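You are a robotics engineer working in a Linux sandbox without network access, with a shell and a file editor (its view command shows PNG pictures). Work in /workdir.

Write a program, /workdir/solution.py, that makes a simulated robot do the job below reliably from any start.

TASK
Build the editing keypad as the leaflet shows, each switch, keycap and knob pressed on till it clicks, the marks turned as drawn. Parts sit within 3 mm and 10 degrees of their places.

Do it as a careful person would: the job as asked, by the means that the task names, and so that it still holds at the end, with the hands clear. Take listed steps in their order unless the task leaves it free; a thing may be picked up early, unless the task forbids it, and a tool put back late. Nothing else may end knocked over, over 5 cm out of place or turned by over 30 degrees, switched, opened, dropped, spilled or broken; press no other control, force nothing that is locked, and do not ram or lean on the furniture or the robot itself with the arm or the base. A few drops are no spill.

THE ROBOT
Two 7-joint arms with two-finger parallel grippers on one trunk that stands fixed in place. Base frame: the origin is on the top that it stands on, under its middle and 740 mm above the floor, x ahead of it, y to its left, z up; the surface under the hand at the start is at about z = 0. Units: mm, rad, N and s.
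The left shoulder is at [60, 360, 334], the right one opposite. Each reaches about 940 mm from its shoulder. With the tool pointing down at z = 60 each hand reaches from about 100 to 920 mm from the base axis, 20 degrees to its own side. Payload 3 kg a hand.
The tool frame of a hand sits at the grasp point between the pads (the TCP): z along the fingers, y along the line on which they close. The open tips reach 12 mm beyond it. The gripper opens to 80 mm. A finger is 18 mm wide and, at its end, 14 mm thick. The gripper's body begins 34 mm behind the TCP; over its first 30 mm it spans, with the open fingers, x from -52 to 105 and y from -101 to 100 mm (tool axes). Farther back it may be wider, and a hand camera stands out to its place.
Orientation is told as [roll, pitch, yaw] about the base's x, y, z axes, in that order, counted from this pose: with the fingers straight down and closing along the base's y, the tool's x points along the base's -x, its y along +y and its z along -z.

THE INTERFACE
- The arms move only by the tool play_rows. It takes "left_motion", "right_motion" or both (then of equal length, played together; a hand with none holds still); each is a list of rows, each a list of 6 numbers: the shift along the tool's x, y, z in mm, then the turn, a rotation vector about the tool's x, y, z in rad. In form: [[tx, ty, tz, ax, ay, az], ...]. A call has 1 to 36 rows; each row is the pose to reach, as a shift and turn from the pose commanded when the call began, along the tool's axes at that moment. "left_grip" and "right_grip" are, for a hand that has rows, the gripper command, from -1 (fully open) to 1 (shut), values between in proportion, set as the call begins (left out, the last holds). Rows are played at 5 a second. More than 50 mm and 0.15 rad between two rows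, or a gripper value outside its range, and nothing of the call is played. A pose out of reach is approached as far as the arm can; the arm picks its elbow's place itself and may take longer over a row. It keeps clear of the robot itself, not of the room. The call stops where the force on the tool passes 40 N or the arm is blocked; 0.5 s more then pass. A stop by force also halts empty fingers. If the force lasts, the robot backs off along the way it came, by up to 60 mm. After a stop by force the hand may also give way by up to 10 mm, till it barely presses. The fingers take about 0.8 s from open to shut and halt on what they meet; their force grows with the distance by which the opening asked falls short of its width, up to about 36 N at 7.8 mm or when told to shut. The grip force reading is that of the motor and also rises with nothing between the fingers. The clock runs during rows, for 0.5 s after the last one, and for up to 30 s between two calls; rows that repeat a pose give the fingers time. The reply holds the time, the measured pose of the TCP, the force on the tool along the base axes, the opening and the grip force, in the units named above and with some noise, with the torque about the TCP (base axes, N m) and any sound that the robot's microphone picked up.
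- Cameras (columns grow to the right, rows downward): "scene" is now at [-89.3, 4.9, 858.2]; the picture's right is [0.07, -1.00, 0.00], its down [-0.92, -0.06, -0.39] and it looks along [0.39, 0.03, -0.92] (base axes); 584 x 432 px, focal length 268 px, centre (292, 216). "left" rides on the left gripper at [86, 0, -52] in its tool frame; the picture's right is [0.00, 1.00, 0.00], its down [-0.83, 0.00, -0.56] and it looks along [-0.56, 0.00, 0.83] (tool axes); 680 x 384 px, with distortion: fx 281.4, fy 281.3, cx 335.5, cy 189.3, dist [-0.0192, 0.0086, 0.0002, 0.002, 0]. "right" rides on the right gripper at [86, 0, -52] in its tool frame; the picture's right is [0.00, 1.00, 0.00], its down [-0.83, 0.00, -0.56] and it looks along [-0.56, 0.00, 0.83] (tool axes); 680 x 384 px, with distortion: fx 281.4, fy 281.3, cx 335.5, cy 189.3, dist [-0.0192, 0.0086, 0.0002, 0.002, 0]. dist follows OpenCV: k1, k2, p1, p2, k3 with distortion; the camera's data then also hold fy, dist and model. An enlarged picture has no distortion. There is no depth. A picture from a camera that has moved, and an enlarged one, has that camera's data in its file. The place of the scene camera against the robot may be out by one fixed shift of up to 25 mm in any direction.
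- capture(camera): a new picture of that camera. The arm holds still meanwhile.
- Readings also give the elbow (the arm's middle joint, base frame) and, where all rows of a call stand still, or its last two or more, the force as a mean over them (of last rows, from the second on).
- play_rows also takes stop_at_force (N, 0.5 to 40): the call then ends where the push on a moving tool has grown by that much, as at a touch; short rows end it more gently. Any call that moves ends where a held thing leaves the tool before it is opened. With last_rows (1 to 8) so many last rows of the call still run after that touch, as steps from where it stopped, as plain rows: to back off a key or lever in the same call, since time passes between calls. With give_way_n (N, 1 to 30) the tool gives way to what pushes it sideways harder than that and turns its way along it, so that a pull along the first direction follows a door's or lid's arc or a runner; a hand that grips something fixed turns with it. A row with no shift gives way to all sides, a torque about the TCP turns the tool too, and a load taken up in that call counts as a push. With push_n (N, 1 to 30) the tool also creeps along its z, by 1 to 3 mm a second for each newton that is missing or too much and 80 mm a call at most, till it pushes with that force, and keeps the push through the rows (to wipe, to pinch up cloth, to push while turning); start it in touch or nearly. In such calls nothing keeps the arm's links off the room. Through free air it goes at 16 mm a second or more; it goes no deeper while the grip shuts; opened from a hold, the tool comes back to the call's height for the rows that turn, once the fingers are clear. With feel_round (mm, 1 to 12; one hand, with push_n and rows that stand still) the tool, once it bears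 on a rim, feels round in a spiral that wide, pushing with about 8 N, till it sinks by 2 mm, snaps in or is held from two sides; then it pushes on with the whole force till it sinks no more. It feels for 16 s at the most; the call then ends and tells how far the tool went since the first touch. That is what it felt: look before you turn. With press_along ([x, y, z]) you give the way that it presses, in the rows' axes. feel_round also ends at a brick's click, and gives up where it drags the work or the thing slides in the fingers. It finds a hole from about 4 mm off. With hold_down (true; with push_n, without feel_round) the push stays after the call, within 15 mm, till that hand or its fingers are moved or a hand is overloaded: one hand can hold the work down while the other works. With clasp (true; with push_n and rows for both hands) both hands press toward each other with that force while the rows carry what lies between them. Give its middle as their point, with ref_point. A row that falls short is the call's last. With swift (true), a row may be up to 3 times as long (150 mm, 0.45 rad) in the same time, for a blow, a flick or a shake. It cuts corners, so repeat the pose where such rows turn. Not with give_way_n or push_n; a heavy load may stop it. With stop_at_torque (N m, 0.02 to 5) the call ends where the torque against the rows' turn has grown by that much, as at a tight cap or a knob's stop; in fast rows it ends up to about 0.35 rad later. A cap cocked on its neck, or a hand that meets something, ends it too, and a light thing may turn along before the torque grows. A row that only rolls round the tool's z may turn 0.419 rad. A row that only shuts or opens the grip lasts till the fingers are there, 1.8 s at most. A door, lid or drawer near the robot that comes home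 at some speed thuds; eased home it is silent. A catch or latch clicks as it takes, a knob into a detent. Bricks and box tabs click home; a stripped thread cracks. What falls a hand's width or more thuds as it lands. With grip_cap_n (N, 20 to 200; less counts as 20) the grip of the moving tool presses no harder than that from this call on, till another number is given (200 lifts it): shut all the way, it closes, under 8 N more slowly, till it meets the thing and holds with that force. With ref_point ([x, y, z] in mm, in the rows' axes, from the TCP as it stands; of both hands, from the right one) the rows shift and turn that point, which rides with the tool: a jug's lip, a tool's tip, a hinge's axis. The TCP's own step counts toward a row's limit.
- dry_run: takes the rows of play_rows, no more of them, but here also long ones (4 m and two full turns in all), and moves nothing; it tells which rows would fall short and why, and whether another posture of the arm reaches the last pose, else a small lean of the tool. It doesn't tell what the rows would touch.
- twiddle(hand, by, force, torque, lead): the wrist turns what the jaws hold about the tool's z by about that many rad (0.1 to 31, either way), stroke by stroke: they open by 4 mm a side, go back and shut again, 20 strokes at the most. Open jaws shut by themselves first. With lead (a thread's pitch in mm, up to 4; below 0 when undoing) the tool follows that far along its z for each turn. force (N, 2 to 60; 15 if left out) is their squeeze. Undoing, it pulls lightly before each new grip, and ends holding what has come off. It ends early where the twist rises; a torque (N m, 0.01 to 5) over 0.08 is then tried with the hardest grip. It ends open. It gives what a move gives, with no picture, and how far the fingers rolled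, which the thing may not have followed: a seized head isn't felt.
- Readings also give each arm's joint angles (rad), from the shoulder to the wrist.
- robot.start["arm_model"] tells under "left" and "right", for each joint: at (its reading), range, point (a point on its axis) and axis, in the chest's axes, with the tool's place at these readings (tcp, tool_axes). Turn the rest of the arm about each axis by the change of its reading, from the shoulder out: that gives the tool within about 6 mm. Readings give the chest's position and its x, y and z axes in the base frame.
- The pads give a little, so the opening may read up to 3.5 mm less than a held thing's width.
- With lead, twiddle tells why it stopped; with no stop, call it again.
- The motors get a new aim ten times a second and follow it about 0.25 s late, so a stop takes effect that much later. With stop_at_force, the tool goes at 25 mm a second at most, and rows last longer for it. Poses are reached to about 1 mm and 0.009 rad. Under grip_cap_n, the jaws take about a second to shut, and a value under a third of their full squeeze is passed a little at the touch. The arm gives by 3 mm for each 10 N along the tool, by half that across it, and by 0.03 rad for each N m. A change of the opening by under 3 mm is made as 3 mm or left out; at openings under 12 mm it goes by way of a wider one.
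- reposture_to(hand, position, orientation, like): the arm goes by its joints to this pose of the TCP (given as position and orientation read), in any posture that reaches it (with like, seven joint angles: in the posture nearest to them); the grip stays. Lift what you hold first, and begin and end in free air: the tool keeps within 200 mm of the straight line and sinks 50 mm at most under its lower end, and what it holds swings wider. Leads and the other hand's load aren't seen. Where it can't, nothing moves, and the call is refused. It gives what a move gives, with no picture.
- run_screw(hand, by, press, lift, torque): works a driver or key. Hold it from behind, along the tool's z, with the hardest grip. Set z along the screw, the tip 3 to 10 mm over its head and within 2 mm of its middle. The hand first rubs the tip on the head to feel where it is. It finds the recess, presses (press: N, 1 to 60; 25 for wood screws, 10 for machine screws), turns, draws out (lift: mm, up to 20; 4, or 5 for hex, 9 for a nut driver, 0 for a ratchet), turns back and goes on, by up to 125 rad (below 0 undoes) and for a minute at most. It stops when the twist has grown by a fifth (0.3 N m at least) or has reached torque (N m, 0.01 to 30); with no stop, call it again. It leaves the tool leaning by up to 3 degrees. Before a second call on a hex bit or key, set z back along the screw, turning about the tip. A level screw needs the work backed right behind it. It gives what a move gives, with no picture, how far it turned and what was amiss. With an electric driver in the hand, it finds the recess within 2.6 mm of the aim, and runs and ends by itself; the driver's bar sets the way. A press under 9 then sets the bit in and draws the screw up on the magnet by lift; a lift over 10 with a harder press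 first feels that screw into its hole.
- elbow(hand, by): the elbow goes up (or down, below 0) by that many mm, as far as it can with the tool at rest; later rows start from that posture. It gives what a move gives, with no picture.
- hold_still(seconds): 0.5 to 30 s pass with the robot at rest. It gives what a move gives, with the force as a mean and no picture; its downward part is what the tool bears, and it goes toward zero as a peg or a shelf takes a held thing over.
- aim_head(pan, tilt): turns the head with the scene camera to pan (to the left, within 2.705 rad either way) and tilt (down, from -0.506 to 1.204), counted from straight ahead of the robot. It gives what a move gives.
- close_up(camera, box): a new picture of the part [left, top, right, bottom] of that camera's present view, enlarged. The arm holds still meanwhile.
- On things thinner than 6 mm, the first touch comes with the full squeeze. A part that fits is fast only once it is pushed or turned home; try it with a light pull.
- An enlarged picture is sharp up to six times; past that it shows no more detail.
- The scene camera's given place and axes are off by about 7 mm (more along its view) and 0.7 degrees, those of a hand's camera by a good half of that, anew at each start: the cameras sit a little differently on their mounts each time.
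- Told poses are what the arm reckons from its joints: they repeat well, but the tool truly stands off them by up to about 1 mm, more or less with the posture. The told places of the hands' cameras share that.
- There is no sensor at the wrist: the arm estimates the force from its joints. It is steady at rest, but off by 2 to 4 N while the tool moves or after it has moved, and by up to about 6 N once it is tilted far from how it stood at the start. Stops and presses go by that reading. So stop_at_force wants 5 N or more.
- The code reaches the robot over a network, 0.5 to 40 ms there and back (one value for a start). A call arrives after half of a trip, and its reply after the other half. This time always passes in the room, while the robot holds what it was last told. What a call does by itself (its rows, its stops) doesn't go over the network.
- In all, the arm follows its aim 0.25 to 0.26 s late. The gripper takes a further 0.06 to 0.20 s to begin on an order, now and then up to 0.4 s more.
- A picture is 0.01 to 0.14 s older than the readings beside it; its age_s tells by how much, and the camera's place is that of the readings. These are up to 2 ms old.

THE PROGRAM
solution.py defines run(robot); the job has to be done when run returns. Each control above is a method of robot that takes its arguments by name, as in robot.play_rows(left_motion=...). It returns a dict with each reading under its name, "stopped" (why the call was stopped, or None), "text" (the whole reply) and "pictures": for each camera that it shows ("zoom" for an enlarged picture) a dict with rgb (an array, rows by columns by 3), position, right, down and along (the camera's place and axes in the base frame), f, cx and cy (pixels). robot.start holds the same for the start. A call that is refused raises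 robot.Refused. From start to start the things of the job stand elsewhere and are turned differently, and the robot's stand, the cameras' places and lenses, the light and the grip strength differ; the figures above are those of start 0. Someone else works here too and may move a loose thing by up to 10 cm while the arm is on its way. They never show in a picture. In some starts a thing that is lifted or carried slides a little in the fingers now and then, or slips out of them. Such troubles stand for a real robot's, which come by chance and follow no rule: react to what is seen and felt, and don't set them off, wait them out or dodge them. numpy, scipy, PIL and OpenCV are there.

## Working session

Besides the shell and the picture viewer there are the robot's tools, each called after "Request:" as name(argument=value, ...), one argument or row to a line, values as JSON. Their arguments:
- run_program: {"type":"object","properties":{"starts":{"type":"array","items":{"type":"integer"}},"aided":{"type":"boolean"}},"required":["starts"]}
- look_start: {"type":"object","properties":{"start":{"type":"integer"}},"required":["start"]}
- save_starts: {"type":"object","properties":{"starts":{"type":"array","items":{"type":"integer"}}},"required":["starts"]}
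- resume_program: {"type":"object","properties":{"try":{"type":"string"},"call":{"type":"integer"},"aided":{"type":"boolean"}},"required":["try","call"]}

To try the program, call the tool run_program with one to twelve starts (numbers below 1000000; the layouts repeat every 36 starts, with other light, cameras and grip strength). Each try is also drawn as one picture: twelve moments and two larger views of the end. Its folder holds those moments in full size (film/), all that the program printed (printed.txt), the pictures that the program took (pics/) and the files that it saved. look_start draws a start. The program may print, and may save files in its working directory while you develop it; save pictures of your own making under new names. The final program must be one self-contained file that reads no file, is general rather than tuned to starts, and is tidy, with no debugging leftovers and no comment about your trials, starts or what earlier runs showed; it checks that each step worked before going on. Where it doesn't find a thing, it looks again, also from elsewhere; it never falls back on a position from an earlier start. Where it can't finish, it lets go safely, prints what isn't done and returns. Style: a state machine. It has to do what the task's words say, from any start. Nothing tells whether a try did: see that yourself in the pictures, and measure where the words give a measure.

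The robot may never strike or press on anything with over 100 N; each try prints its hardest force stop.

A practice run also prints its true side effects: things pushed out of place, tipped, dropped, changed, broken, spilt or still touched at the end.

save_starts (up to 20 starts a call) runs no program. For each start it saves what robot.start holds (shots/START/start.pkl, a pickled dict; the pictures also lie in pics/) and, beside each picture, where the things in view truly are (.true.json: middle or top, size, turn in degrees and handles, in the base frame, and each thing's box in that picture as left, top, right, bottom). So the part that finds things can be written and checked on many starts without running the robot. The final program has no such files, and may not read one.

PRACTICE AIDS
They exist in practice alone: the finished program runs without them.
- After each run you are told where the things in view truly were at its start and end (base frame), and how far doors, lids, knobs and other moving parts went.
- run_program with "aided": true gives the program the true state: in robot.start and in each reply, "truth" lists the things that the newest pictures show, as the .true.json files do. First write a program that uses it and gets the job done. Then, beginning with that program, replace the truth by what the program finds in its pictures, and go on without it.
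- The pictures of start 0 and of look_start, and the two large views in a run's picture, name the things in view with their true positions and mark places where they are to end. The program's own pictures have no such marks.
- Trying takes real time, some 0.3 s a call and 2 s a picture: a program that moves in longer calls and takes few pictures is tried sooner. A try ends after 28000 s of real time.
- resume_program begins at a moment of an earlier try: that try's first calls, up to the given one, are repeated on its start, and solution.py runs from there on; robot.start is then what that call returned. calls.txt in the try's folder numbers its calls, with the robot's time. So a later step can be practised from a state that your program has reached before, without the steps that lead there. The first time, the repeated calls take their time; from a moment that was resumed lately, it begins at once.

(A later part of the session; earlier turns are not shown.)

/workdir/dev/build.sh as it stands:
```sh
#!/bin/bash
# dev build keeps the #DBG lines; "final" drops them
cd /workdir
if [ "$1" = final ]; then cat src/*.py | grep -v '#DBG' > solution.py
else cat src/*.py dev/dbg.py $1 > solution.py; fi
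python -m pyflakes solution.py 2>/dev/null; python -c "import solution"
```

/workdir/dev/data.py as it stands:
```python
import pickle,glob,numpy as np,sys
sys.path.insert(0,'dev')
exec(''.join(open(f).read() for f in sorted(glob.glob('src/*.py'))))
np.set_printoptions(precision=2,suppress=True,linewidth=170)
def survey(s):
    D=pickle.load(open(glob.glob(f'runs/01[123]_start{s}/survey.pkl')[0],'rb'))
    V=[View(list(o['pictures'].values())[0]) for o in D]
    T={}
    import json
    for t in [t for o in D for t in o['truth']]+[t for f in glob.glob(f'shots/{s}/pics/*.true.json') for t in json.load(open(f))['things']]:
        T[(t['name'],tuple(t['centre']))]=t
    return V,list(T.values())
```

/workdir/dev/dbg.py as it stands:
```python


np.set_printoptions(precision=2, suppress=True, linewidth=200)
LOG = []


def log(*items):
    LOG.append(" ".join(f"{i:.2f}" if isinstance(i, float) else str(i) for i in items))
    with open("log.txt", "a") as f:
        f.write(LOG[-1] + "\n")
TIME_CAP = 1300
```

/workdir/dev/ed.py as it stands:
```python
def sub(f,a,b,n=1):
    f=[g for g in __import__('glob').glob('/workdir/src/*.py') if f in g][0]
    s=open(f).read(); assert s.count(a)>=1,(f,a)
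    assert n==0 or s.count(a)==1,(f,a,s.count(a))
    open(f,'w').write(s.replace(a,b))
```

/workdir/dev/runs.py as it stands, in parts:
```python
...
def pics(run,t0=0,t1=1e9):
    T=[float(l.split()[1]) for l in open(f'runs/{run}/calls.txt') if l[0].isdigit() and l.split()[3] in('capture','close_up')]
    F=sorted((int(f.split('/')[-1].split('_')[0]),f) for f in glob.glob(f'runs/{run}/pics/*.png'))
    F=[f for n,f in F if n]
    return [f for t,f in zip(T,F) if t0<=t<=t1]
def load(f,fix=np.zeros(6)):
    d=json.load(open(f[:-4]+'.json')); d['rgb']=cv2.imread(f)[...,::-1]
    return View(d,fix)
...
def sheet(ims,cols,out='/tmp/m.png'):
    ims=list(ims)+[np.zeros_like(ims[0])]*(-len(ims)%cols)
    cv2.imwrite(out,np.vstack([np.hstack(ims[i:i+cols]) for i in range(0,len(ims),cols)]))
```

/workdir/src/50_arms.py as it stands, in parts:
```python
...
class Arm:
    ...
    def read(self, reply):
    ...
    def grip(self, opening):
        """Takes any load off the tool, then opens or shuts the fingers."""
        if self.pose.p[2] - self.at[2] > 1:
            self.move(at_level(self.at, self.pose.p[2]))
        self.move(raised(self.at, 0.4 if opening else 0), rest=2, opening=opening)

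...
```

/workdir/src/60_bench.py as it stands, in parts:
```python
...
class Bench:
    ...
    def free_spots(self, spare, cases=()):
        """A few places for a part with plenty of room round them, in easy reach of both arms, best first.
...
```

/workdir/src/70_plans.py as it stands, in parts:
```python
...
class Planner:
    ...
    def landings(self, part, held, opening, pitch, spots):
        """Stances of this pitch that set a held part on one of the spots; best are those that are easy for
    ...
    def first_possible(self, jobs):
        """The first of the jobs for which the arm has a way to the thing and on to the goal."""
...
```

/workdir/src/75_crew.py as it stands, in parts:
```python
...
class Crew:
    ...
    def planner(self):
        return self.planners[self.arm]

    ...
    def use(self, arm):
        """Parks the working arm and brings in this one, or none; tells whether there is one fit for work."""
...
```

```bash
cd /workdir && python - <<'E'
import sys,re; sys.path.insert(0,'/workdir/dev')
from ed import sub
sub('80_','''                jobs = list(choice(self.planners[arm]))
                self.job = jobs and self.use(arm) and self.planner.first_possible(jobs)
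''','''                worth_it = any(choice(self.planners[arm])) and self.use(arm)
                self.job = worth_it and self.planner.first_possible(choice(self.planner))
''')
sub('80_','''        goals = self.planner.landings(job.part, job.held, job.grip.opening, 0, self.bench.free_spots(job.part))
''','''        spots = self.bench.free_spots(job.part)
        goals = self.planner.landings(job.part, job.held, job.grip.opening, job.goal[4], spots)
''')
sub('70_','''        for job in jobs:
            at, goal''','''        for job in itertools.islice(jobs, 300):
            at, goal''')
E
cat > dev/brief.py <<'E'
import sys,re
# one line per job; with a second argument, only the jobs in which something unusual happened
def num(s): return re.findall(r'-?\d+\.?\d*',s)
def brief(run,odd=False):
    line='';t=0;nx=0;out=[];cr=''
    for l in open(run+'/log.txt').read().split('\n'):
        w=l.split()
        if not w: continue
        if not l.startswith(' '):
            t=w[1]
            if w[0] not in('choose','approach','take','carry','aim','press','check','set_down','push_home','mishap','clear_view'): line+=' <'+w[0]+'>'
            continue
        if w[0]=='x': nx+=1
        elif w[0]=='JOB':
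            out.append(line); m=re.match(r'\s*JOB (\w)\w* (\w+)[^[]*\[(.*?)\] -> (.*?) \[',l); a=[float(v) for v in m[3].split()]
            line=f"{float(t):.0f}{f' x{nx}' if nx else ''} {m[1]} {m[2][:4]}({a[0]:.0f},{a[1]:.0f}{f',{a[4]:.1f}' if a[4] else ''})>{m[4].replace('switch ','s').replace('knob ','k')[:3]}"; nx=0
        elif w[0]=='gripped': line+=f' z{float(w[1]):.1f} w{float(w[2]):.1f}'
        elif w[0]=='held': n=[float(v) for v in num(l)]; line+=f' h{n[0]:.1f},{n[2]:.1f}/{n[6]:.1f}'
        elif w[0] in('touch','push','feel','home'): line+=f' {w[0][0].upper()}{float(w[1]):.1f}{"*" if w[2]=="True" else ""}'
        elif w[0]=='after': n=[float(v) for v in num(l)]; line+=f' a{(n[0]**2+n[1]**2)**.5:.1f}/{n[-1]:.1f}'
        elif w[0]=='not': line+=' <GONE>'
        elif w[0]=='MISHAP': line+=' <DROP>' if float(w[1])<3 else ' <ASIDE>'
        elif w[0]=='FORCED': line+=' <FORCED>'
        elif w[0]=='examined': m=re.findall(r"\('(\w+)[^,]*, array\(\[(.*?)\]\), [a-z.64(]*(-?[\d.]+)\)?, (\d+), [a-z.64(]*([\d.]+)",l); line+=' E['+';'.join(f"{k[:2]} z{b} t{a} {s}" for k,p,b,a,s in m)+']'
        elif w[0]=='suspects': line+=' S'
        elif w[0]=='ASTRAY': line+=' <ASTRAY>'
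        elif w[0]=='.' and ('40 N' in l or 'passed' in l or 'block' in l or 'overload' in l): line+=' <!!>'
    out.append(line+f' end {t}')
    return [o for o in out if not odd or '<' in o or 'Non' in o]
if __name__=='__main__':
    import glob
    for r in sorted(glob.glob(sys.argv[1]),key=lambda r:int(r.split('start')[1])): print('==',r); print('\n'.join(brief(r,len(sys.argv)>2)))
E
dev/build.sh
```

```text
(no output)
```

Request:
run_program(
  starts=[36,7,12,2],
)

```text
start 36: the program ran to its end; ended at 772 s after 793 calls; force stops 0; side effects: none; picture: runs/023_start36/film.png
truly, at the start (base frame, mm): keypad case middle [335.0, 165.0, 19.0], turned -165.0 degrees; white keycap middle [189.0, 116.0, 5.0], turned -43.0 degrees; green keycap middle [151.0, -242.0, 5.0], turned -49.0 degrees; yellow keycap middle [361.0, -44.0, 5.0], turned 42.0 degrees; black keycap middle [382.0, -91.0, 5.0], turned 94.0 degrees; purple keycap middle [258.0, -16.0, 5.0], turned 99.0 degrees; red keycap middle [329.0, 53.0, 5.0], turned 46.0 degrees; blue keycap middle [292.0, -79.0, 5.0], turned 65.0 degrees; pink keycap middle [172.0, 44.0, 5.0], turned -164.0 degrees; orange keycap middle [167.0, -96.0, 5.0], turned 144.0 degrees; knurled knob middle [382.0, 362.0, 9.0], turned -111.0 degrees; knurled knob middle [232.0, -184.0, 9.0], turned 130.0 degrees; leaflet middle [601.0, 106.0, 133.0], turned -92.0 degrees
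truly, at the end (base frame, mm): keypad case middle [329.0, 151.0, 19.0], turned -169.0 degrees; white keycap middle [404.0, 145.0, 36.0], turned -168.0 degrees; green keycap middle [380.0, 140.0, 36.0], turned -169.0 degrees; yellow keycap middle [355.0, 135.0, 36.0], turned 11.0 degrees; black keycap middle [331.0, 130.0, 36.0], turned 101.0 degrees; purple keycap middle [306.0, 125.0, 36.0], turned -169.0 degrees; key switch middle [306.0, 125.0, 27.0], turned 11.0 degrees; red keycap middle [396.0, 188.0, 36.0], turned 14.0 degrees; blue keycap middle [371.0, 183.0, 36.0], turned 102.0 degrees; pink keycap middle [347.0, 178.0, 36.0], turned -169.0 degrees; orange keycap middle [322.0, 173.0, 36.0], turned -169.0 degrees; knurled knob middle [268.0, 118.0, 35.0], turned -116.0 degrees; knurled knob middle [259.0, 161.0, 35.0], turned -25.0 degrees
The keypad is built.

start 7: the program ran to its end; ended at 952 s after 832 calls; force stops 1, the hardest at 40 N; side effects: none; picture: runs/023_start7/film.png
truly, at the start (base frame, mm): keypad case middle [228.0, 258.0, 19.0], turned -112.0 degrees; white keycap middle [415.0, 184.0, 5.0], turned -178.0 degrees; green keycap middle [538.0, -72.0, 5.0], turned 160.0 degrees; yellow keycap middle [389.0, 307.0, 5.0], turned 118.0 degrees; key switch middle [462.0, 165.0, 8.0], turned 138.0 degrees; key switch middle [461.0, 398.0, 8.0], turned 79.0 degrees; key switch middle [419.0, 495.0, 8.0], turned -133.0 degrees; pink keycap middle [386.0, 113.0, 5.0], turned -133.0 degrees; key switch middle [420.0, 456.0, 8.0], turned -164.0 degrees; knurled knob middle [351.0, -42.0, 9.0], turned 29.0 degrees; leaflet middle [604.0, 185.0, 133.0], turned -89.0 degrees
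truly, at the end (base frame, mm): keypad case middle [353.0, 203.0, 23.0], turned -112.0 degrees; white keycap middle [417.0, 183.0, 5.0], turned 180.0 degrees; key switch middle [361.0, 169.0, 33.0], turned -22.0 degrees; key switch middle [399.0, 262.0, 33.0], turned 68.0 degrees; yellow keycap middle [389.0, 307.0, 5.0], turned 118.0 degrees; black keycap middle [388.0, 145.0, 5.0], turned 45.0 degrees; purple keycap middle [62.0, 125.0, 5.0], turned 167.0 degrees; key switch middle [359.0, 278.0, 29.0], turned 66.0 degrees; red keycap middle [423.0, -46.0, 5.0], turned 37.0 degrees; key switch middle [380.0, 215.0, 33.0], turned -22.0 degrees; blue keycap middle [378.0, 68.0, 5.0], turned 24.0 degrees; key switch middle [390.0, 238.0, 33.0], turned -112.0 degrees; pink keycap middle [388.0, 112.0, 5.0], turned -131.0 degrees; key switch middle [371.0, 192.0, 33.0], turned 158.0 degrees; knurled knob middle [316.0, 95.0, 9.0], turned 80.0 degrees; knurled knob middle [351.0, -42.0, 9.0], turned 29.0 degrees
Not done: switch 6, switch 7, switch 8, switch 9, white keycap, green keycap, yellow keycap, black keycap, purple keycap, red keycap, blue keycap, pink keycap, orange keycap, knob 1, knob 2

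start 12: the program ran to its end; ended at 1857 s after 1401 calls; force stops 9, the hardest at 47 N; side effects: none; picture: runs/023_start12/film.png
truly, at the start (base frame, mm): keypad case middle [139.0, 194.0, 19.0], turned -111.0 degrees; key switch middle [355.0, 394.0, 8.0], turned -64.0 degrees; white keycap middle [397.0, -143.0, 5.0], turned -11.0 degrees; green keycap middle [272.0, -66.0, 5.0], turned 52.0 degrees; black keycap middle [206.0, -58.0, 5.0], turned -129.0 degrees; purple keycap middle [186.0, -162.0, 5.0], turned 115.0 degrees; red keycap middle [257.0, -130.0, 5.0], turned -42.0 degrees; blue keycap middle [269.0, 114.0, 5.0], turned 66.0 degrees; pink keycap middle [36.0, -117.0, 5.0], turned -104.0 degrees; orange keycap middle [5.0, 90.0, 5.0], turned 42.0 degrees; knurled knob middle [296.0, 235.0, 9.0], turned -18.0 degrees; knurled knob middle [349.0, 190.0, 9.0], turned -149.0 degrees; leaflet middle [497.0, 145.0, 133.0], turned -90.0 degrees
truly, at the end (base frame, mm): keypad case middle [191.0, 111.0, 19.0], turned -85.0 degrees; key switch middle [212.0, 110.0, 27.0], turned -84.0 degrees; green keycap middle [272.0, -66.0, 5.0], turned 52.0 degrees; yellow keycap middle [281.0, 59.0, 5.0], turned -111.0 degrees; black keycap middle [206.0, -58.0, 5.0], turned -129.0 degrees; key switch middle [210.0, 135.0, 27.0], turned 96.0 degrees; red keycap middle [257.0, -130.0, 5.0], turned -42.0 degrees; key switch middle [207.0, 160.0, 27.0], turned -84.0 degrees; pink keycap middle [36.0, -117.0, 5.0], turned -104.0 degrees; key switch middle [168.0, 106.0, 27.0], turned 6.0 degrees; orange keycap middle [5.0, 90.0, 5.0], turned 42.0 degrees; knurled knob middle [296.0, 235.0, 9.0], turned -18.0 degrees; knurled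 knob middle [349.0, 190.0, 9.0], turned -149.0 degrees
Not done: switch 6, switch 7, switch 8, white keycap, green keycap, yellow keycap, black keycap, purple keycap, red keycap, blue keycap, pink keycap, orange keycap, knob 1, knob 2

start 2: the program ran to its end; ended at 716 s after 873 calls; force stops 2, the hardest at 40 N; side effects: none; picture: runs/023_start2/film.png
truly, at the start (base frame, mm): keypad case middle [329.0, 152.0, 19.0], turned 86.0 degrees; green keycap middle [416.0, 15.0, 5.0], turned 45.0 degrees; key switch middle [408.0, 308.0, 8.0], turned -119.0 degrees; red keycap middle [461.0, 26.0, 5.0], turned -65.0 degrees; pink keycap middle [135.0, 41.0, 5.0], turned -161.0 degrees; orange keycap middle [159.0, -63.0, 5.0], turned -70.0 degrees; knurled knob middle [280.0, 306.0, 9.0], turned -56.0 degrees; knurled knob middle [209.0, -170.0, 9.0], turned 169.0 degrees; leaflet middle [606.0, 179.0, 133.0], turned -90.0 degrees
truly, at the end (base frame, mm): keypad case middle [317.0, 160.0, 19.0], turned 86.0 degrees; white keycap middle [291.0, 89.0, 36.0], turned 86.0 degrees; green keycap middle [293.0, 114.0, 36.0], turned 85.0 degrees; key switch middle [299.0, 189.0, 27.0], turned -95.0 degrees; yellow keycap middle [295.0, 139.0, 36.0], turned -95.0 degrees; key switch middle [297.0, 164.0, 27.0], turned 86.0 degrees; black keycap middle [297.0, 164.0, 36.0], turned 176.0 degrees; key switch middle [341.0, 161.0, 27.0], turned -95.0 degrees; purple keycap middle [299.0, 189.0, 36.0], turned 86.0 degrees; red keycap middle [335.0, 86.0, 36.0], turned -5.0 degrees; blue keycap middle [147.0, 280.0, 5.0], turned 129.0 degrees; pink keycap middle [339.0, 136.0, 36.0], turned -95.0 degrees; orange keycap middle [341.0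, 161.0, 36.0], turned -5.0 degrees; knurled knob middle [280.0, 306.0, 9.0], turned -56.0 degrees; knurled knob middle [209.0, -170.0, 9.0], turned 169.0 degrees
Not done: blue keycap, knob 1, knob 2
```

```bash
cd /workdir; python dev/brief.py 'runs/023_start36'; python dev/brief.py 'runs/023_start[72]' odd | cut -c1-260
```

```text
== runs/023_start36
 <find_case> <survey>
45 l swit(395,62)>s1 z0.4 w14.4 h1.1,-0.9/1.0 T1.7 P4.2 H-1.3* a0.2/0.8
80 l swit(371,289)>s2 z-0.3 w14.4 h0.4,-0.7/1.0 T2.1 H-1.5* a0.1/0.8
104 l swit(411,302)>s3 z0.3 w14.4 h1.4,-1.0/1.0 T1.6 P3.7 H-1.1* a0.3/0.8
131 l swit(264,42)>s4 z-0.7 w14.4 h1.1,-0.4/1.0 T3.4 H-1.0* a0.1/0.8
154 l swit(408,19)>s5 z0.0 w14.4 h0.5,-0.9/1.0 T1.7 H-1.5* a0.7/0.8
178 l swit(219,34)>s6 z0.0 w14.4 h1.0,-0.7/1.0 T3.9 H-1.4* a0.2/0.8
204 r swit(104,127)>s7 z-0.1 w14.4 h0.9,-0.0/1.0 T0.9 <ASTRAY> P3.4 H-0.4* a0.8/0.8
259 x2 r swit(230,273)>s8 z0.0 w14.4 h-0.3,0.1/1.0 T1.7 P4.0 H-0.5* a0.1/0.8
297 x4 r swit(112,41,-0.3)>Non z0.1 w14.4
319 r swit(380,30)>s9 z-0.3 w14.4 h0.5,-0.2/1.0 T1.4 <ASTRAY> P3.0 H-0.2* a0.3/0.8
352 r yell(361,-45)>yel z-0.5 w17.0 h-1.1,-0.6/1.0 T2.8 <ASTRAY> P4.4* a0.4/1.0
373 r blac(382,-92)>bla z-0.4 w17.0 h-0.0,0.1/1.0 T3.1 <ASTRAY> P4.5* a0.1/1.0
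395 r red(329,52)>red z-0.2 w17.4 h-0.1,-0.0/1.0 T3.0 <ASTRAY> P3.4 F4.9* a4.3/1.0
426 r pink(172,44)>pin z0.1 w17.0 h0.3,-0.1/1.0 T2.9 <ASTRAY> P3.4 F4.3* a6.5/0.6 a5.0/1.0
456 r whit(189,116)>whi z0.5 w17.4 h0.1,-0.1/1.0 T3.0 <ASTRAY> P3.9 F3.6 <ASTRAY> h0.3,-0.7/1.0 <ASTRAY> <ASTRAY> <ASIDE> <ASTRAY> <ASTRAY> <ASTRAY>
498 x2 r blue(292,-80)>blu z0.0 w17.4 h0.7,-0.1/1.0 T2.7 <ASTRAY> P4.2* a0.1/1.0
520 r whit(310,13)>whi z-0.6 w17.0 h0.7,0.2/1.0 T2.0 <ASTRAY> P3.5* a1.6/1.0
545 r oran(167,-96)>ora z-0.2 w17.4 h0.8,0.1/1.0 T2.8 <ASTRAY> P4.6* a0.5/1.0
577 x4 l purp(258,-16)>pur z0.3 w17.0 h0.7,-0.6/1.0 T3.3 <ASTRAY> P5.5* a0.2/1.0
612 l gree(153,-238,-0.5)>Non z0.2 w17.0
634 l gree(259,-71)>gre z0.5 w17.0 h0.9,-0.9/1.0 T2.0 P5.1* a0.7/1.0
659 l knob(381,361)>k1 z1.9 w21.1 h0.4,-0.4/1.0 T2.1 P12.4* a0.6/1.0
682 l knob(232,-185)>k2 z-0.3 w21.5 h0.4,-0.3/0.9 <ASTRAY> <ASTRAY> <ASIDE> <ASTRAY> <ASTRAY> <ASTRAY> <ASIDE> <ASTRAY> <ASTRAY> <ASTRAY> <ASIDE> <ASTRAY> <ASTRAY> <ASTRAY> <ASIDE> <ASTRAY> <ASTRAY> <ASTRAY> <ASIDE> <ASTRAY> <ASTRAY> <ASTRAY> <ASTRAY> <ASTRAY>
726 x20 l knob(261,-70)>k2 z0.7 w20.7 h-0.1,-0.5/1.0 h-0.1,-0.5/1.0 h-0.2,-0.4/1.0 T0.2 F16.9* a1.9/0.8 <finish> end 764.40
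== runs/023_start2
 <find_case> <survey>
45 l swit(226,63)>s1 z-0.1 w14.5 h0.7,-0.6/1.0 T0.5 <!!> F2.9 H-1.0* a3.1/1.0
258 r swit(231,242)>s8 z0.2 w14.5 h0.5,-0.3/1.0 T0.5 F3.5 <!!> H-0.2* a1.4/0.2 a3.1/0.2 a1.8/0.7
328 x10 r swit(222,324,-0.3)>Non z-0.5 w14.5
355 r swit(259,-10)>s9 z-0.3 w14.5 h0.7,-0.0/0.8 h0.7,-0.0/0.8 T1.0 P0.9 F3.1 <ASTRAY> <ASTRAY> <ASTRAY> <ASTRAY> H-0.1* a1.2/0.3 a0.4/0.5 a4.4/0.6
458 r blac(348,-143)>bla z0.4 w17.0 h0.5,0.3/1.0 T3.2 <ASTRAY> P3.6 F4.5* a1.0/1.0
570 x168 l purp(234,112,0.3)>Non z0.4 w16.8
620 x2 l purp(259,-11)>pur z0.3 w17.0 h-0.2,-0.3/1.0 T0.8 P4.3* a1.0/1.0 <survey>
658 x6 r blue(155,274,-0.5)>Non <survey> <survey> <finish> end 710.60
== runs/023_start7
 <find_case> <survey> <search> <search> S <ASTRAY>
78 x6 l case(203,195,0.3)>Non <slide> z-0.4 w49.6
142 l swit(422,458)>s2 <GONE> <lose> <search>
246 x9 l swit(230,554,0.3)>Non z0.2 w14.4
283 x2 l swit(252,61)>s5 z0.3 w14.4 h0.9,-0.6/1.0 T0.4 <!!> F3.7 H-0.8* a1.5/1.0
328 x1 l swit(272,456,0.3)>Non z0.5 w14.4
358 r swit(261,61)>s6 z0.1 w14.4 h0.2,-0.4/1.0 T0.1 F3.4 <ASTRAY> <ASTRAY> <ASTRAY> <ASTRAY> H-3.0* a1.1/0.0 a1.7/0.0 a0.8/0.2 <search> S E[sw z19.1 t1 0.91]
471 x25 l swit(264,311,0.3)>Non z0.3 w13.1 <DROP> <search> S <ASTRAY> E[sw z19.9 t1 0.78]
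518 l swit(261,187)>Non <lose> <search> S E[sw z17.1 t169 0.69] E[sw z13.7 t41 0.27] <ASTRAY> <ASTRAY> E[sw z16.7 t20 0.29] E[sw z19.0 t0 0.95]
633 x23 r swit(286,258)>Non <lose> <search> S E[sw z14.5 t29 0.28] E[sw z18.8 t0 0.72]
714 x28 l swit(246,496,0.3)>Non z-0.2 w14.4
758 x2 r swit(250,59)>s6 z0.4 w14.4 h-1.1,-0.3/1.0 h-1.0,-0.3/1.0 <ASTRAY> <ASIDE>
809 x2 r swit(290,256)>Non z0.2 w13.1 <search>
824 r swit(387,222)>s7 <lose>
831 r swit(398,248)>s7 <lose>
838 r swit(250,39)>s8 z0.4 w14.4 h-0.7,-0.2/1.0 <ASIDE>
864 r swit(250,39)>s9 z0.4 w14.4 h-0.6,-0.0/1.0 <ASIDE>
888 r swit(408,281)>s6 <GONE> <lose>
891 x22 r swit(250,40)>s8 z-0.2 w14.4 h-1.6,-0.2/1.0 <ASIDE>
925 r swit(358,291)>Non <GONE> <lose> <search>
932 x2 r swit(366,289)>Non
935 r swit(366,294)>Non <GONE> <lose> <finish> end 940.50
```

```bash
cd /workdir && awk '/^choose 682/,/^choose 72/' runs/023_start36/log.txt | cut -c1-330 | head -24; grep -n -A12 "JOB right white" runs/023_start36/log.txt | head -40 | cut -c1-220 | tail -32
```

```text
312:  JOB right white keycap [189.18 115.5   13.5    2.4    0.  ] -> white keycap [407.32 157.74  48.43   0.25   0.  ] 1
313-approach 455.60
314-    seen [ 0.57 -0.1  -0.  ] 0.90
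315-take 458.60
316-    creep [-0.25 -0.3   0.5 ] [ 0.23 -0.11 -0.08]
317-    gripped 0.50 17.40
318-carry 463.60
319-aim 468.90
320-    held [ 0.07 -0.43 -0.07] [ 0.14 -0.33  0.26] 1.00 1.00 [ 0.08 -0.43 13.93]
321-    case [329.11 156.64   0.03] -165.19 [-3.49 -3.55 -0.  ]
322-    creep [-0.29 -0.1   0.04] [-0.   -0.11 -0.07]
323-press 472.10
324-   . right 474.10 stopped in row 7 (right hand): the force on the tool changed by as much as was asked; the commanded pose now lies on the row's line, as far along as the tool got None [403.7 155.3  45.9] [ 1.8 -0.9 
--
368:  JOB right white keycap [310.38  13.17  13.5   -2.94   0.  ] -> white keycap [405.79 146.33  48.25  -2.94   0.  ] 1
369-approach 520.10
370-    seen [-0.11 -0.17 -0.  ] 0.98
371-take 525.80
372-    creep [-0.67  0.1  -0.8 ] [ 0.17  0.17 -0.04]
373-    gripped -0.60 17.00
374-carry 531.00
375-aim 534.50
376-    held [ 0.67 -0.43  0.16] [ 0.01 -0.11 -0.12] 1.00 0.81 [ 1.21 -0.43 13.06]
377-    case [330.51 152.15  -0.81] -167.95 [-0.75 -0.12 -0.66]
378-    creep [-0.43 -0.27 -0.14] [0.17 0.23 0.17]
379-press 537.70
380-   . right 539.50 stopped in row 6 (right hand): the force on the tool changed by as much as was asked; the commanded pose now lies on the row's line, as far along as the tool got None [405.  146.   45.1] [2.  0.1 1.
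```

```bash
cd /workdir && cat > dev/show.py <<'E'
import sys,re
run,t0,t1=sys.argv[1],float(sys.argv[2]),float(sys.argv[3]); t=0; w=int(sys.argv[4]) if len(sys.argv)>4 else 170
last=''
for l in open(f'runs/{run}/log.txt'):
    l=l.rstrip()
    if not l.startswith(' '): t=float(l.split()[1])
    if t0<=t<=t1:
        l=re.sub(r'stopped in row (\d+) \(\w+ hand\): the force on the tool changed by as much as was asked','TOUCH',l)
        l=re.sub(r"; the commanded pose now lies on the row's line, as far along as the tool got",'',l)
        l=re.sub(r'np\.float\d+\((.*?)\)',r'\1',l); l=re.sub(r' +',' ',l).replace('array','')
        if l.startswith(' x') and last.startswith(' x') and len(sys.argv)<6: continue
        last=l; print(l[:w])
E
python dev/show.py 023_start36 470 485 230;  python dev/show.py 023_start36 682 703 300
```

```text
press 472.10
 . right 474.10 TOUCH None [403.7 155.3 45.9] [ 1.8 -0.9 0.7] 17.40
 touch 2.96 False
 ASTRAY [-0.65 0.45 -7.94 -0. -0. -0. ] {}
 push 3.86 False [-2.2 -7.7 16.4]
 feel 3.56 False [6.3 3.6 4.3] [ 4.49 -6.41]
 ASTRAY [ 1.13 -8.28 4.36 0. -0. 0.01] {}
approach 687.80
 seen [1.36 0.51 0. ] 0.85
take 689.80
 creep [-0.08 0.46 -0.2 ] [-0.11 0. -0.11]
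 gripped -0.30 21.50
carry 694.60
aim 700.30
 held [ 0.39 -0.52 -0.29] [-0.24 0.22 -0. ] 0.86 0.86 [ 0.32 -0.52 15.91]
 case [329.43 150.45 0.61] -168.98 [-1.3 -0.58 -0.14]
 ASTRAY [ -0.03 0.87 -16.68 -0.01 -0. 0. ] {}
mishap 701.10
 ASTRAY [ -0.03 0.87 -16.78 -0.01 -0. 0. ] {}
 MISHAP 21.50 [259.1 161.6 80.3]
 x left [ 310.51 -110.19 15.98 -1.38 0. ] 1 row 3, 4 (row 3: joint 1 at its end (1 is at the shoulder); short by 6.0 mm and 0.035 rad; another posture of the arm reaches the last pose)
carry 702.20
 ASTRAY [ 0.1 0.18 -16.7 -0.01 -0. 0. ] {}
 ASTRAY [ -0. 0.49 -16.2 0.01 0. -0. ] {}
```

```bash
cd /workdir && awk '$2>=697 && $2<=706' runs/023_start36/calls.txt | cut -c1-260 | head -20; head -3 runs/023_start36/calls.txt; ls runs/023_start36; python - <<'E'
import pickle
s=pickle.load(open('/workdir/shots/0/start.pkl','rb'))
print(s['arm_model']['left']['range'], s['arm_model']['right']['range'])
E
```

```text
699 700.3 s play_rows
700 700.3 s close_up
701 700.3 s capture
702 701.1 s play_rows
703 702.2 s play_rows
704 702.3 s dry_run
705 702.3 s dry_run
706 702.4 s dry_run
707 702.4 s dry_run
708 702.4 s dry_run
709 703.5 s play_rows
710 703.5 s dry_run
1 1.2 s play_rows
2 3.3 s reposture_to
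3 4.6 s play_rows
calls.txt
film
film.png
log.txt
pics
printed.txt
solution.py
[[-2.86234, 2.86234], [-1.72788, 1.72788], [-2.86234, 2.86234], [0.10472, 3.03687], [-2.86234, 2.86234], [-0.57596, 3.12414], [-3.64774, 2.07694]] [[-2.86234, 2.86234], [-1.72788, 1.72788], [-2.86234, 2.86234], [0.10472, 3.03687], [-2.86234, 2.86234], [-0.57596, 3.12414], [-3.64774, 2.07694]]
```

```bash
cd /workdir && python dev/show.py 023_start7 30 142 260 | grep -v "^ case \[.*\[-\?0\.[0-9 ]* -\?0\.\|creep"; python dev/show.py 023_start7 358 400 150
```

```text
survey 57.40
 case [230.06 258.99 -0.31] -111.90 [ 0.31 0.25 -0.68]
 parts [('orang', 203, -169), ('purpl', 64, 125), ('pink ', 387, 114), ('knob', 352, -39), ('knob', 317, 96), ('blue ', 379, 70), ('black', 352, 155), ('white', 416, 185), ('yello', 390, 308), ('green', 538, -69), ('red k', 424, -43), ('switc', 463, 167), ('sw
choose 57.40
search 57.40
choose 71.60
search 71.60
 suspects [(0.24, 224, 540, 8), (0.17, 320, 448, 8), (0.12, 216, 344, 34), (0.11, 316, 340, 8), (0.11, 204, 320, 34), (0.08, 260, 452, 8)]
choose 77.80
 ASTRAY [-320.32 413.04 51.61 -0.01 -0. 0. ] {}
 JOB left case [203.3 195.11 43.83 -1.95 0.35] -> None [248.3 165.11 43.83 -1.95 0.35] 1
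slide 84.90
 case [229.87 257.91 0.87] -111.93 [-0.19 -1.08 1.17]
 gripped -0.43 49.60
 case [271.91 229.29 0.87] -108.71 [-4.07 -0.31 2.04]
choose 109.70
 JOB left switch [315.15 485.23 16. 0.94 0. ] -> switch 1 [314.82 290.51 40.87 1.24 0. ] 1
approach 114.30
 seen [-0.33 1.48 0. ] 0.98
take 119.20
 gripped -0.20 14.40
carry 124.20
aim 128.00
 held [ 0.97 -0.17 -0.79] [ 0.15 -0.5 0.48] 1.00 1.00 [ 0.39 -0.17 15.01]
 case [272.65 230.69 0.54] -108.61 [ 0.74 1.4 -0.33]
press 131.20
 . left 132.90 TOUCH None [315.2 293. 36.8] [ 0.1 -1.3 0.9] 14.40
 touch 2.75 False
push_home 135.00
 . left 140.00 TOUCH snap [315.7 292.1 47.4] [ 0. -0.1 1.2] 0.00
 home -0.49 True [ 0. -0.1 1.2]
check 141.90
 after [-0.41 -0.02 0. ] 0.04 0.83
choose 141.90
 JOB left switch [421.54 458.06 16. 0.26 0. ] -> switch 2 [307.48 268.29 40.54 1.25 0. ] 1
approach 387.70
 seen [-0.38 0.49 -0. ] 0.98
take 389.80
 creep [-0.1 0.47 0.1 ] [-0. 0.11 0.07]
 gripped 0.10 14.40
carry 394.70
aim 398.80
 held [ 0.25 -0.49 -0.43] [-0.06 -0.11 0.28] 1.00 0.98 [-0.2 -0.49 15.67]
 case [273.45 231.13 0.32] -109.82 [-0.05 0.03 0.22]
 creep [0.45 0.54 0.31] [-0.11 0. -0.02]
```

View /workdir/runs/023_start7/film.png

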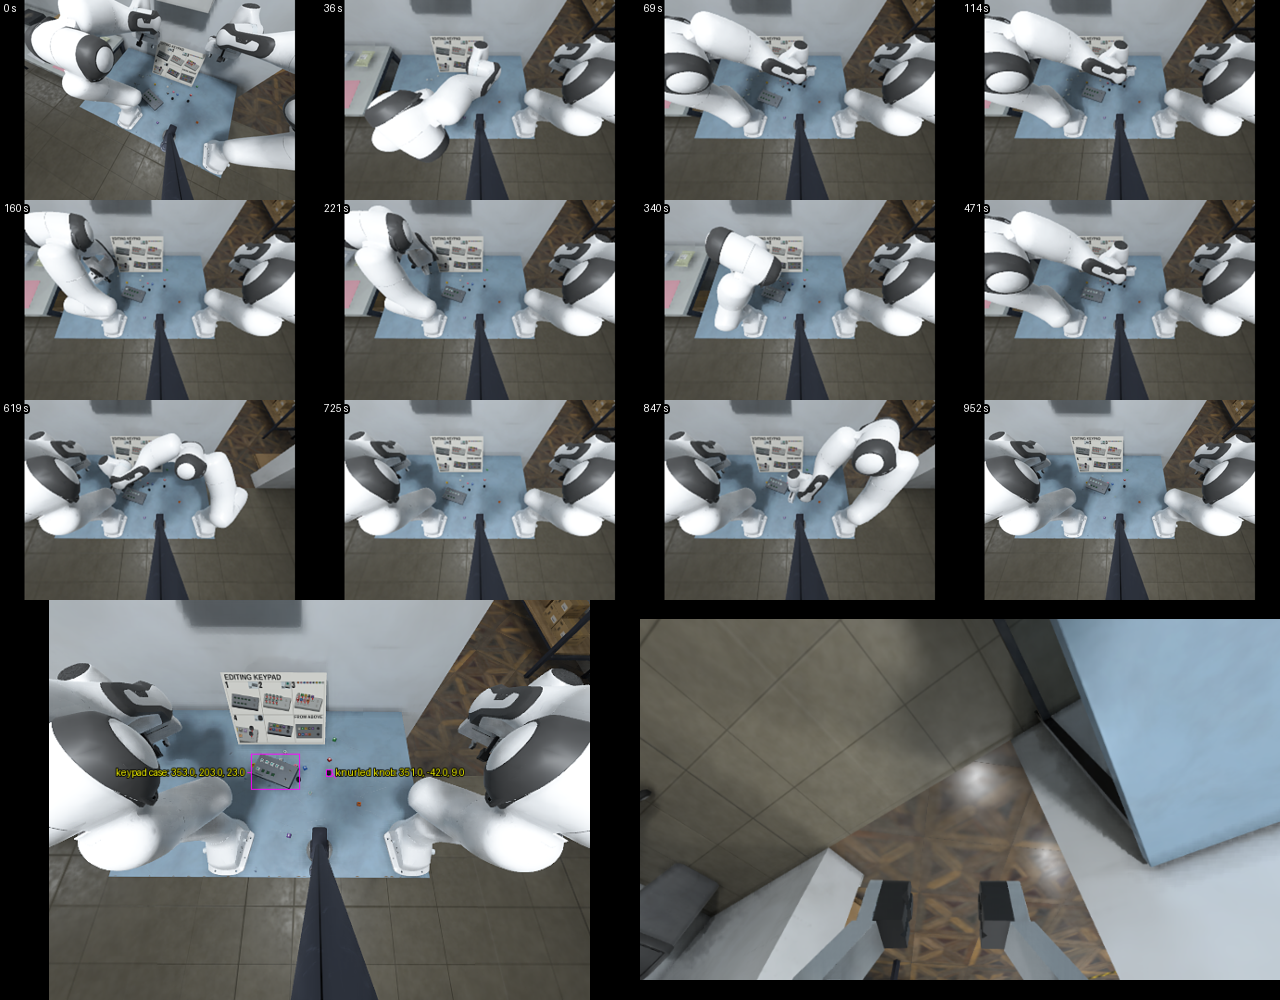

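```bash
cd /workdir && python dev/show.py 023_start7 400 520 200 | grep -v creep | head -48; cat > /tmp/k.py <<'E'
exec(open('dev/runs.py').read())
P=pics('023_start7',411,432); print(len(P))
P+=pics('023_start2',280,328)[-4:]
sheet([cv2.resize(cv2.imread(f),(453,256)) for f in P[:9]],3)
E
python /tmp/k.py
```

```text
press 402.10
 . right 403.60 TOUCH None [277. 306.9 39.9] [-1.8 -0.3 0.9] 14.40
 touch 0.09 False
 feel 3.39 False [-5.7 -7. 11.5] [-8.48 2.65]
 ASTRAY [-0.75 -8.14 3.7 -0. -0. -0.01] {}
 ASTRAY [ 0.14 -7.19 8.09 -0. -0.01 -0. ] {}
push_home 414.10
 ASTRAY [ 0.61 -7.04 7.57 -0.01 -0.01 -0. ] {}
 ASTRAY [ 0.2 -6.14 6.97 -0.01 -0. -0. ] {}
 . right 418.40 TOUCH snap [261.8 311.4 44.7] [0.6 0.1 0.4] 3.00
 home -2.97 True [0.6 0.1 0.4]
check 420.20
 after [-0.91 -0.61 -0. ] 1.00 0.00
 x right [276.15 306.43 112.32 1.26 0.15] 1 row 3 (row 3: the arm would meet the other arm; short by 12.0 mm and 0.052 rad; no clear posture reaches the last pose from here; it does with the too
 after [0.13 1.65 0. ] 0.34 0.00
 x right [276.15 306.43 112.32 2.26 0.15] 1 row 4, 5 (row 4: the arm would meet the other arm; short by 0.0 mm and 0.297 rad; no clear posture reaches the last pose from here; it does with the t
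 after [ 0.75 -0.33 -0. ] 2.29 0.25
choose 440.30
search 440.30
 x right [276.15 306.43 162.32 1.26 0.15] 1 row 3 (row 3: the arm would meet the other arm; short by 12.0 mm and 0.052 rad; no clear posture reaches the last pose from here; it does with the too
 suspects [(0.28, 248, 290, 34), (0.28, 256, 314, 34), (0.22, 300, 306, 34), (0.2, 240, 262, 34), (0.18, 244, 338, 8), (0.14, 232, 238, 34)]
 odd 0.27089742
 x right [262.04 338.46 119. 3.19 0. ] 1 row 5, 6 (row 5: the arm would meet the other arm; short by 34.0 mm and 2.723 rad; no clear posture reaches the last pose from here; it does with the
 odd 0.25147143
 x right [262.04 338.46 119. 2.29 0. ] 3 row 10, 11 (row 10: the arm would meet the other arm; short by 10.0 mm and 0.0 rad; no clear posture reaches the last pose from here; it does with the
 examined [248.15 290.43 34. ] [260.15 311.43 31. ] [('switch', ([261.84, 311.14, 26.99]), 19.1, 1, 0.91)]
choose 471.00
 x left [263.75 310.56 39.68 -3.45 -0.3 ] 1 row 5, 6 (row 5: joint 4 at its end (1 is at the shoulder); short by 60.0 mm and 4.852 rad; another posture of the arm reaches the last pose)
 JOB left switch [263.75 310.56 39.91 -0.3 0.35] -> None [259.35 58.13 20.82 -1.92 0.35] 1
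approach 471.00
take 478.10
 gripped 0.29 13.10
carry 482.80
 . left 485.00 stopped in row 3 (left hand): the held thing left the tool; the commanded pose is now the measured one None [262.7 258.2 70.1] [ 0.4 0.5 -1.1] 0.00
mishap 485.00
 MISHAP 0.00 [262.7 258.1 70.1]
choose 487.30
search 487.30
 suspects [(0.39, 266, 186, 34), (0.33, 254, 298, 34), (0.29, 230, 226, 34), (0.26, 242, 274, 34), (0.21, 210, 170, 34), (0.2, 286, 262, 34)]
 ASTRAY [110.83 136.55 60.84 -0. -0. -0. ] {}
 odd 0.30544126
 odd 0.32333973
 odd 0.28343913
 examined [266.7 186.1 34. ] [263.7 186.1 31. ] [('switch', ([264.32, 186.1 , 27.81]), 19.9, 1, 0.78)]
choose 518.50
 JOB left switch [260.57 187.43 38.4 -0.34 0. ] -> None [261.31 63.64 18.49 -1.92 0.01] 1
2
```

View /tmp/m.png

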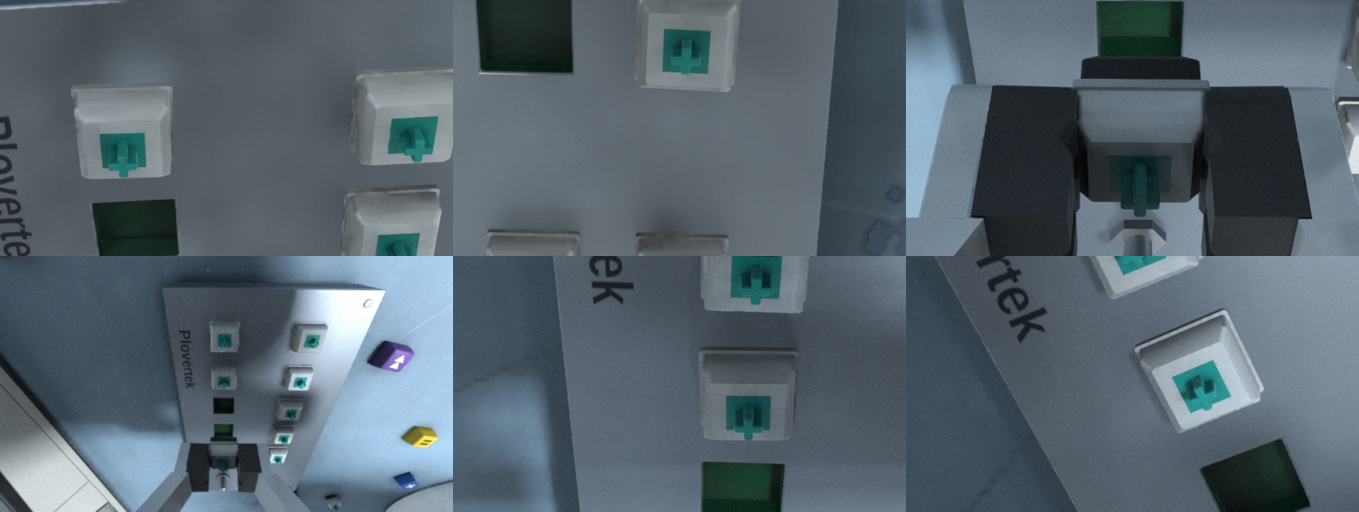

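```bash
cd /workdir && cat > /tmp/k.py <<'E'
import re,glob,numpy as np
np.set_printoptions(precision=2,suppress=True,linewidth=170)
num=lambda s:[float(v) for v in re.findall(r'-?\d+\.?\d*',s)]
R=[]
for f in glob.glob('runs/019_*/log.txt'):
    for l in open(f):
        w=l.split()
        if w[0]=='JOB': side=w[1]; kind=w[2]; goal=num(re.findall(r'\[(.*?)\]',l)[1]); 
        if w[0]=='creep': c=num(l)
        if w[0]=='touch': n=num(l); R.append([kind=='switch',kind=='knob',n[0],*c[:2],*n[1:3],goal[3],np.nan,np.nan,np.linalg.norm(np.array(goal[:2])-(60,360 if side=='left' else -360))])
        if w[0]=='feel': R[-1][8:10]=num(l)[-2:]
R=np.array(R,float); print(len(R))
print('creep sd',R[:,3:5].std(0),'touch sd',R[:,5:7].std(0),'diff sd',(R[:,5:7]-R[:,3:5]).std(0))
c,s=np.cos(R[:,7]),np.sin(R[:,7]); rot=lambda v:np.c_[c*v[:,0]+s*v[:,1],-s*v[:,0]+c*v[:,1]]
T=rot(R[:,5:7]); F=rot(R[:,8:10])
for name,k in(('switch',R[:,0]==1),('cap',R[:,:2].sum(1)==0)):
  for lo,hi in((-2,.5),(.5,1.2),(1.2,2.2),(2.2,9)):
    m=k&(R[:,2]>lo)&(R[:,2]<=hi); print(name,lo,hi,m.sum(),'touch xy tool',T[m].mean(0),T[m].std(0),'feel',np.nanmean(F[m],0),np.nanstd(F[m],0),'reach',R[m,10].mean().round())
E
python /tmp/k.py 2>/dev/null; grep -h "feel" runs/023*/log.txt | awk '{$1="";print}' | sed 's/  */ /g' | head -30
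```

```text
193
creep sd [0.45 0.37] touch sd [0.75 0.72] diff sd [0.74 0.7 ]
switch -2 0.5 20 touch xy tool [ 0.01 -0.  ] [0.45 0.32] feel [-0.83 -0.78] [1.09 1.79] reach 363.0
switch 0.5 1.2 22 touch xy tool [0.1  0.04] [0.31 0.31] feel [-0.45 -0.23] [1.17 0.92] reach 401.0
switch 1.2 2.2 19 touch xy tool [ 0.34 -0.1 ] [0.49 0.39] feel [ 0.74 -0.39] [1.39 0.93] reach 361.0
switch 2.2 9 20 touch xy tool [ 0.28 -0.03] [0.37 0.3 ] feel [nan nan] [nan nan] reach 412.0
cap -2 0.5 5 touch xy tool [-1.46  1.44] [3.19 2.96] feel [-3.41 -1.09] [6.26 3.85] reach 381.0
cap 0.5 1.2 7 touch xy tool [ 0.06 -0.03] [0.45 0.57] feel [0.11 0.18] [1.67 1.37] reach 386.0
cap 1.2 2.2 9 touch xy tool [ 0.18 -0.08] [0.38 0.45] feel [ 0.14 -0.77] [2.94 3.01] reach 402.0
cap 2.2 9 66 touch xy tool [0.36 0.01] [0.37 0.36] feel [-0.07  1.23] [2.46 2.49] reach 408.0
 2.15 False [ 0. -0.8 4. ] [2.08 1.05]
 2.09 False [0.8 0. 2.2] [0.67 1.48]
 2.99 False [-3.6 3.3 6.1] [-8.29 -1.2 ]
 3.52 False [-2. -9. 11.2] [-7.11 -4.55]
 2.88 False [0.9 0.8 0.3] [1.52 2.67]
 3.55 False [-3.1 1.4 7.6] [-10.05 2.95]
 3.06 False [-3.4 4.1 6.4] [-5.5 0.19]
 4.46 True [ 0.4 -0.4 0.2] [-1.28 -0.65]
 4.89 True [ 0.2 -2.5 2.2] [-2.76 -3.25]
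 4.28 True [ 1.1 -0.1 -0.1] [-3.98 -3.38]
 3.56 False [6.3 3.6 4.3] [ 4.49 -6.41]
 16.90 True [ 1. -0.7 -2.9] [2.86 0.33]
 4.60 True [ 0.1 -1.3 1.5] [-0.36 0.23]
 3.73 False [-0.6 -0.5 1.9] [-0.04 1.81]
 3.39 False [-5.7 -7. 11.5] [-8.48 2.65]
```

```bash
cd /workdir && python dev/show.py 023_start2 650 680 250 all | head -24; python dev/brief.py 'runs/023_start12' odd | cut -c1-200 | head -24
```

```text
survey 652.80
 case [317.51 159.23 1.02] 85.56 [-0.68 0.3 0.45]
 parts [('knob', 209, -169), ('blue ', 147, 280), ('knob', 281, 306)] []
choose 658.10
 x right [153.91 272.37 16.28 2.25 -0.5 ] 1 row 5 (row 5: the arm would meet the robot's body; short by 46.0 mm and 0.017 rad; no clear posture reaches the last pose from here; it does with the
 x right [153.91 272.37 16.28 2.25 -0.5 ] 3 row 8, 9 (row 8: the arm would meet the robot's body; short by 6.0 mm and 0.0 rad; no clear posture reaches the last pose from here; it does with the
 JOB right blue keycap [155.33 273.78 16.28 2.45 -0.5 ] -> None [259.23 -9.97 16.28 1.49 -0.5 ] 1
approach 668.00
 seen [-1.51 0.57 0. ] 1.00
choose 672.90
 x right [153.74 274.26 16.28 2.44 -0.5 ] 1 row 5 (row 5: the arm would meet the robot's body; short by 53.0 mm and 0.017 rad; no clear posture reaches the last pose from here; it does with the
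 x right [153.74 274.26 16.28 2.44 -0.5 ] 3 row 8, 9 (row 8: the arm would meet the robot's body; short by 6.0 mm and 0.0 rad; no clear posture reaches the last pose from here; it does with the
survey 679.90
 case [317.52 159.34 0.98] 85.55 [ 0. 0.1 -0.04]
 parts [('knob', 209, -169), ('blue ', 147, 280), ('knob', 281, 306)] []
== runs/023_start12
 <find_case> <ASTRAY> <ASTRAY> <ASTRAY> <ASTRAY> <ASTRAY> <ASTRAY> <ASTRAY> <ASTRAY> <ASTRAY> <survey> <search>
94 x10 l yell(259,160)>Non z-0.5 w17.3
120 l swit(261,239,-0.3)>Non z0.1 w14.6
147 l case(136,125)>Non <slide> z-0.8 w5.8
174 x2 l blue(271,116)>Non z0.0 w17.3
199 x7 l case(142,90,0.3)>Non <slide> z0.2 w49.6
214 l swit(260,1)>Non z-0.1 w14.6
236 l case(187,75)>Non <slide> z-0.7 w49.6
280 l swit(329,90)>s3 z0.1 w14.6 h1.1,-1.8/1.0 T0.2 <!!> F2.1 H-0.3* a2.1/1.0 <ASTRAY>
316 l swit(357,395)>s4 z-0.6 w14.6 h1.9,-1.1/0.7 T-0.1 <!!> F2.1 H-0.8* a0.3/0.8
359 l swit(419,-220)>s5 z-0.7 w14.6 h1.0,-2.1/1.0 <ASIDE>
390 l swit(419,-219)>s8 z-0.9 w14.6 h0.8,-2.0/1.0 <ASIDE>
421 x2 l swit(421,-220)>s9 z0.3 w14.6 h1.0,-2.2/1.0 T0.7 H-0.2* <ASTRAY> a0.3/0.9 <ASTRAY>
507 r swit(227,450,-0.5)>Non z-0.3 w14.6 <search>
550 r swit(330,-160)>s5 z-0.5 w14.6 h1.1,0.1/1.0 T0.2 F3.0 <!!> H0.0* a2.8/0.2 a2.4/0.2 a4.3/0.6
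591 x2 r swit(196,402,-0.5)>Non z-0.4 w14.3
616 r swit(321,-148)>s6 z-0.1 w14.6 h0.3,0.2/1.0 T1.1 P1.2 F3.5 <!!> H-0.1* a4.7/0.1 a3.2/0.2 a1.9/0.4 <search> S E[sw z14.0 t38 0.33] E[sw z13.0 t41 0.34] E[sw z-5.3 t147 0.19] S E[sw z4 t172 0.24] E
```

```bash
cd /workdir && python dev/show.py 023_start12 0 93 210 | head -48
```

```text
clear_view 0.00
find_case 7.00
 x left [186.6 151.84 160. -1.13 0. ] 1 row 2, 3 (row 2: joint 4 at its end (1 is at the shoulder); short by 15.0 mm and 0.07 rad; another posture of the arm reaches the last pose)
 case [137.49 191.74 -0.91] -110.00 [ 5.82 -18.26 -0.91]
 ASTRAY [ -2.03 -15.96 16.8 0.04 0.14 -0.43] {}
 ASTRAY [-18.59 -9.11 15.9 0.15 -0.01 -0.44] {}
 x left [194.17 135.29 160. -1.14 0. ] 1 row 4 (row 4: joint 2, 4 at its end (1 is at the shoulder); short by 13.0 mm and 0.506 rad; another posture of the arm reaches the last pose)
 ASTRAY [15.33 -4.58 16.8 -0.14 0.04 -0.44] {}
 ASTRAY [-1.43 20.42 16.4 -0.05 -0.13 -0.44] {}
 x left [137.49 191.74 90. -1.14 0.5 ] 1 row 1, 2 (row 1: joint 4 at its end (1 is at the shoulder); short by 24.0 mm and 0.454 rad; another posture of the arm reaches the last pose)
 ASTRAY [10.12 4.17 23.65 0.09 0.05 -0.45] {}
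 ASTRAY [ -2.32 -15.66 16.7 0.04 0.14 -0.43] {}
 ASTRAY [-19.17 -9.18 15.7 0.15 -0.01 -0.43] {}
 ASTRAY [-41. -72.09 9.4 0.15 -0.01 -0.43] {}
 case [137.59 191.62 0.02] -109.83 [ 0.1 -0.12 0.02]
 case [141.72 192.25 0.63] -109.80 [4.13 0.63 0.61]
 case [138.41 192.97 -0.98] -110.12 [-3.31 0.72 -1.6 ]
 x left [194.78 136.2 150. -2.63 0. ] 1 row 2, 3 (row 2: joint 2, 4 at its end (1 is at the shoulder); short by 5.0 mm and 0.105 rad; another posture of the arm reaches the last pose)
 case [136.03 195.34 -0.74] -109.84 [-2.38 2.38 0.24]
 x left [192.4 138.58 90. -4.04 0. ] 1 row 3, 4 (row 3: joint 2, 4, 7 at its end (1 is at the shoulder); short by 9.0 mm and 0.209 rad; another posture of the arm reaches the last pose)
 agreed [0.8, 1.0, 0.8, 0.92]
 fix left 4 [ 4.6 -0.92 -1.53] [ 0.08 -0.66 0.37] [139.67 194.96 0.57] -110.50 0.01
 case [139.73 194.94 0.92] -110.37 [ 0.07 -0.02 0.35]
 ASTRAY [-72.61 -63.88 3.5 0. 0. -0.01] {}
 agreed [0.93]
 scene [11.62 -5.21 6.08] [0.04 0.23 0.2 ] leaflet [406.27 147.09 0. ] -0.06
survey 81.50
 case [139.55 194.91 1.68] -110.34 [-0.18 -0.03 0.76]
 parts [('purpl', 189, -160), ('black', 208, -55), ('orang', 6, 90), ('pink ', 39, -116), ('switc', 204, 329), ('red k', 260, -128), ('green', 275, -63), ('switc', 328, 89), ('blue ', 271, 116), ('yello', 259, 
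choose 81.50
search 81.50
```

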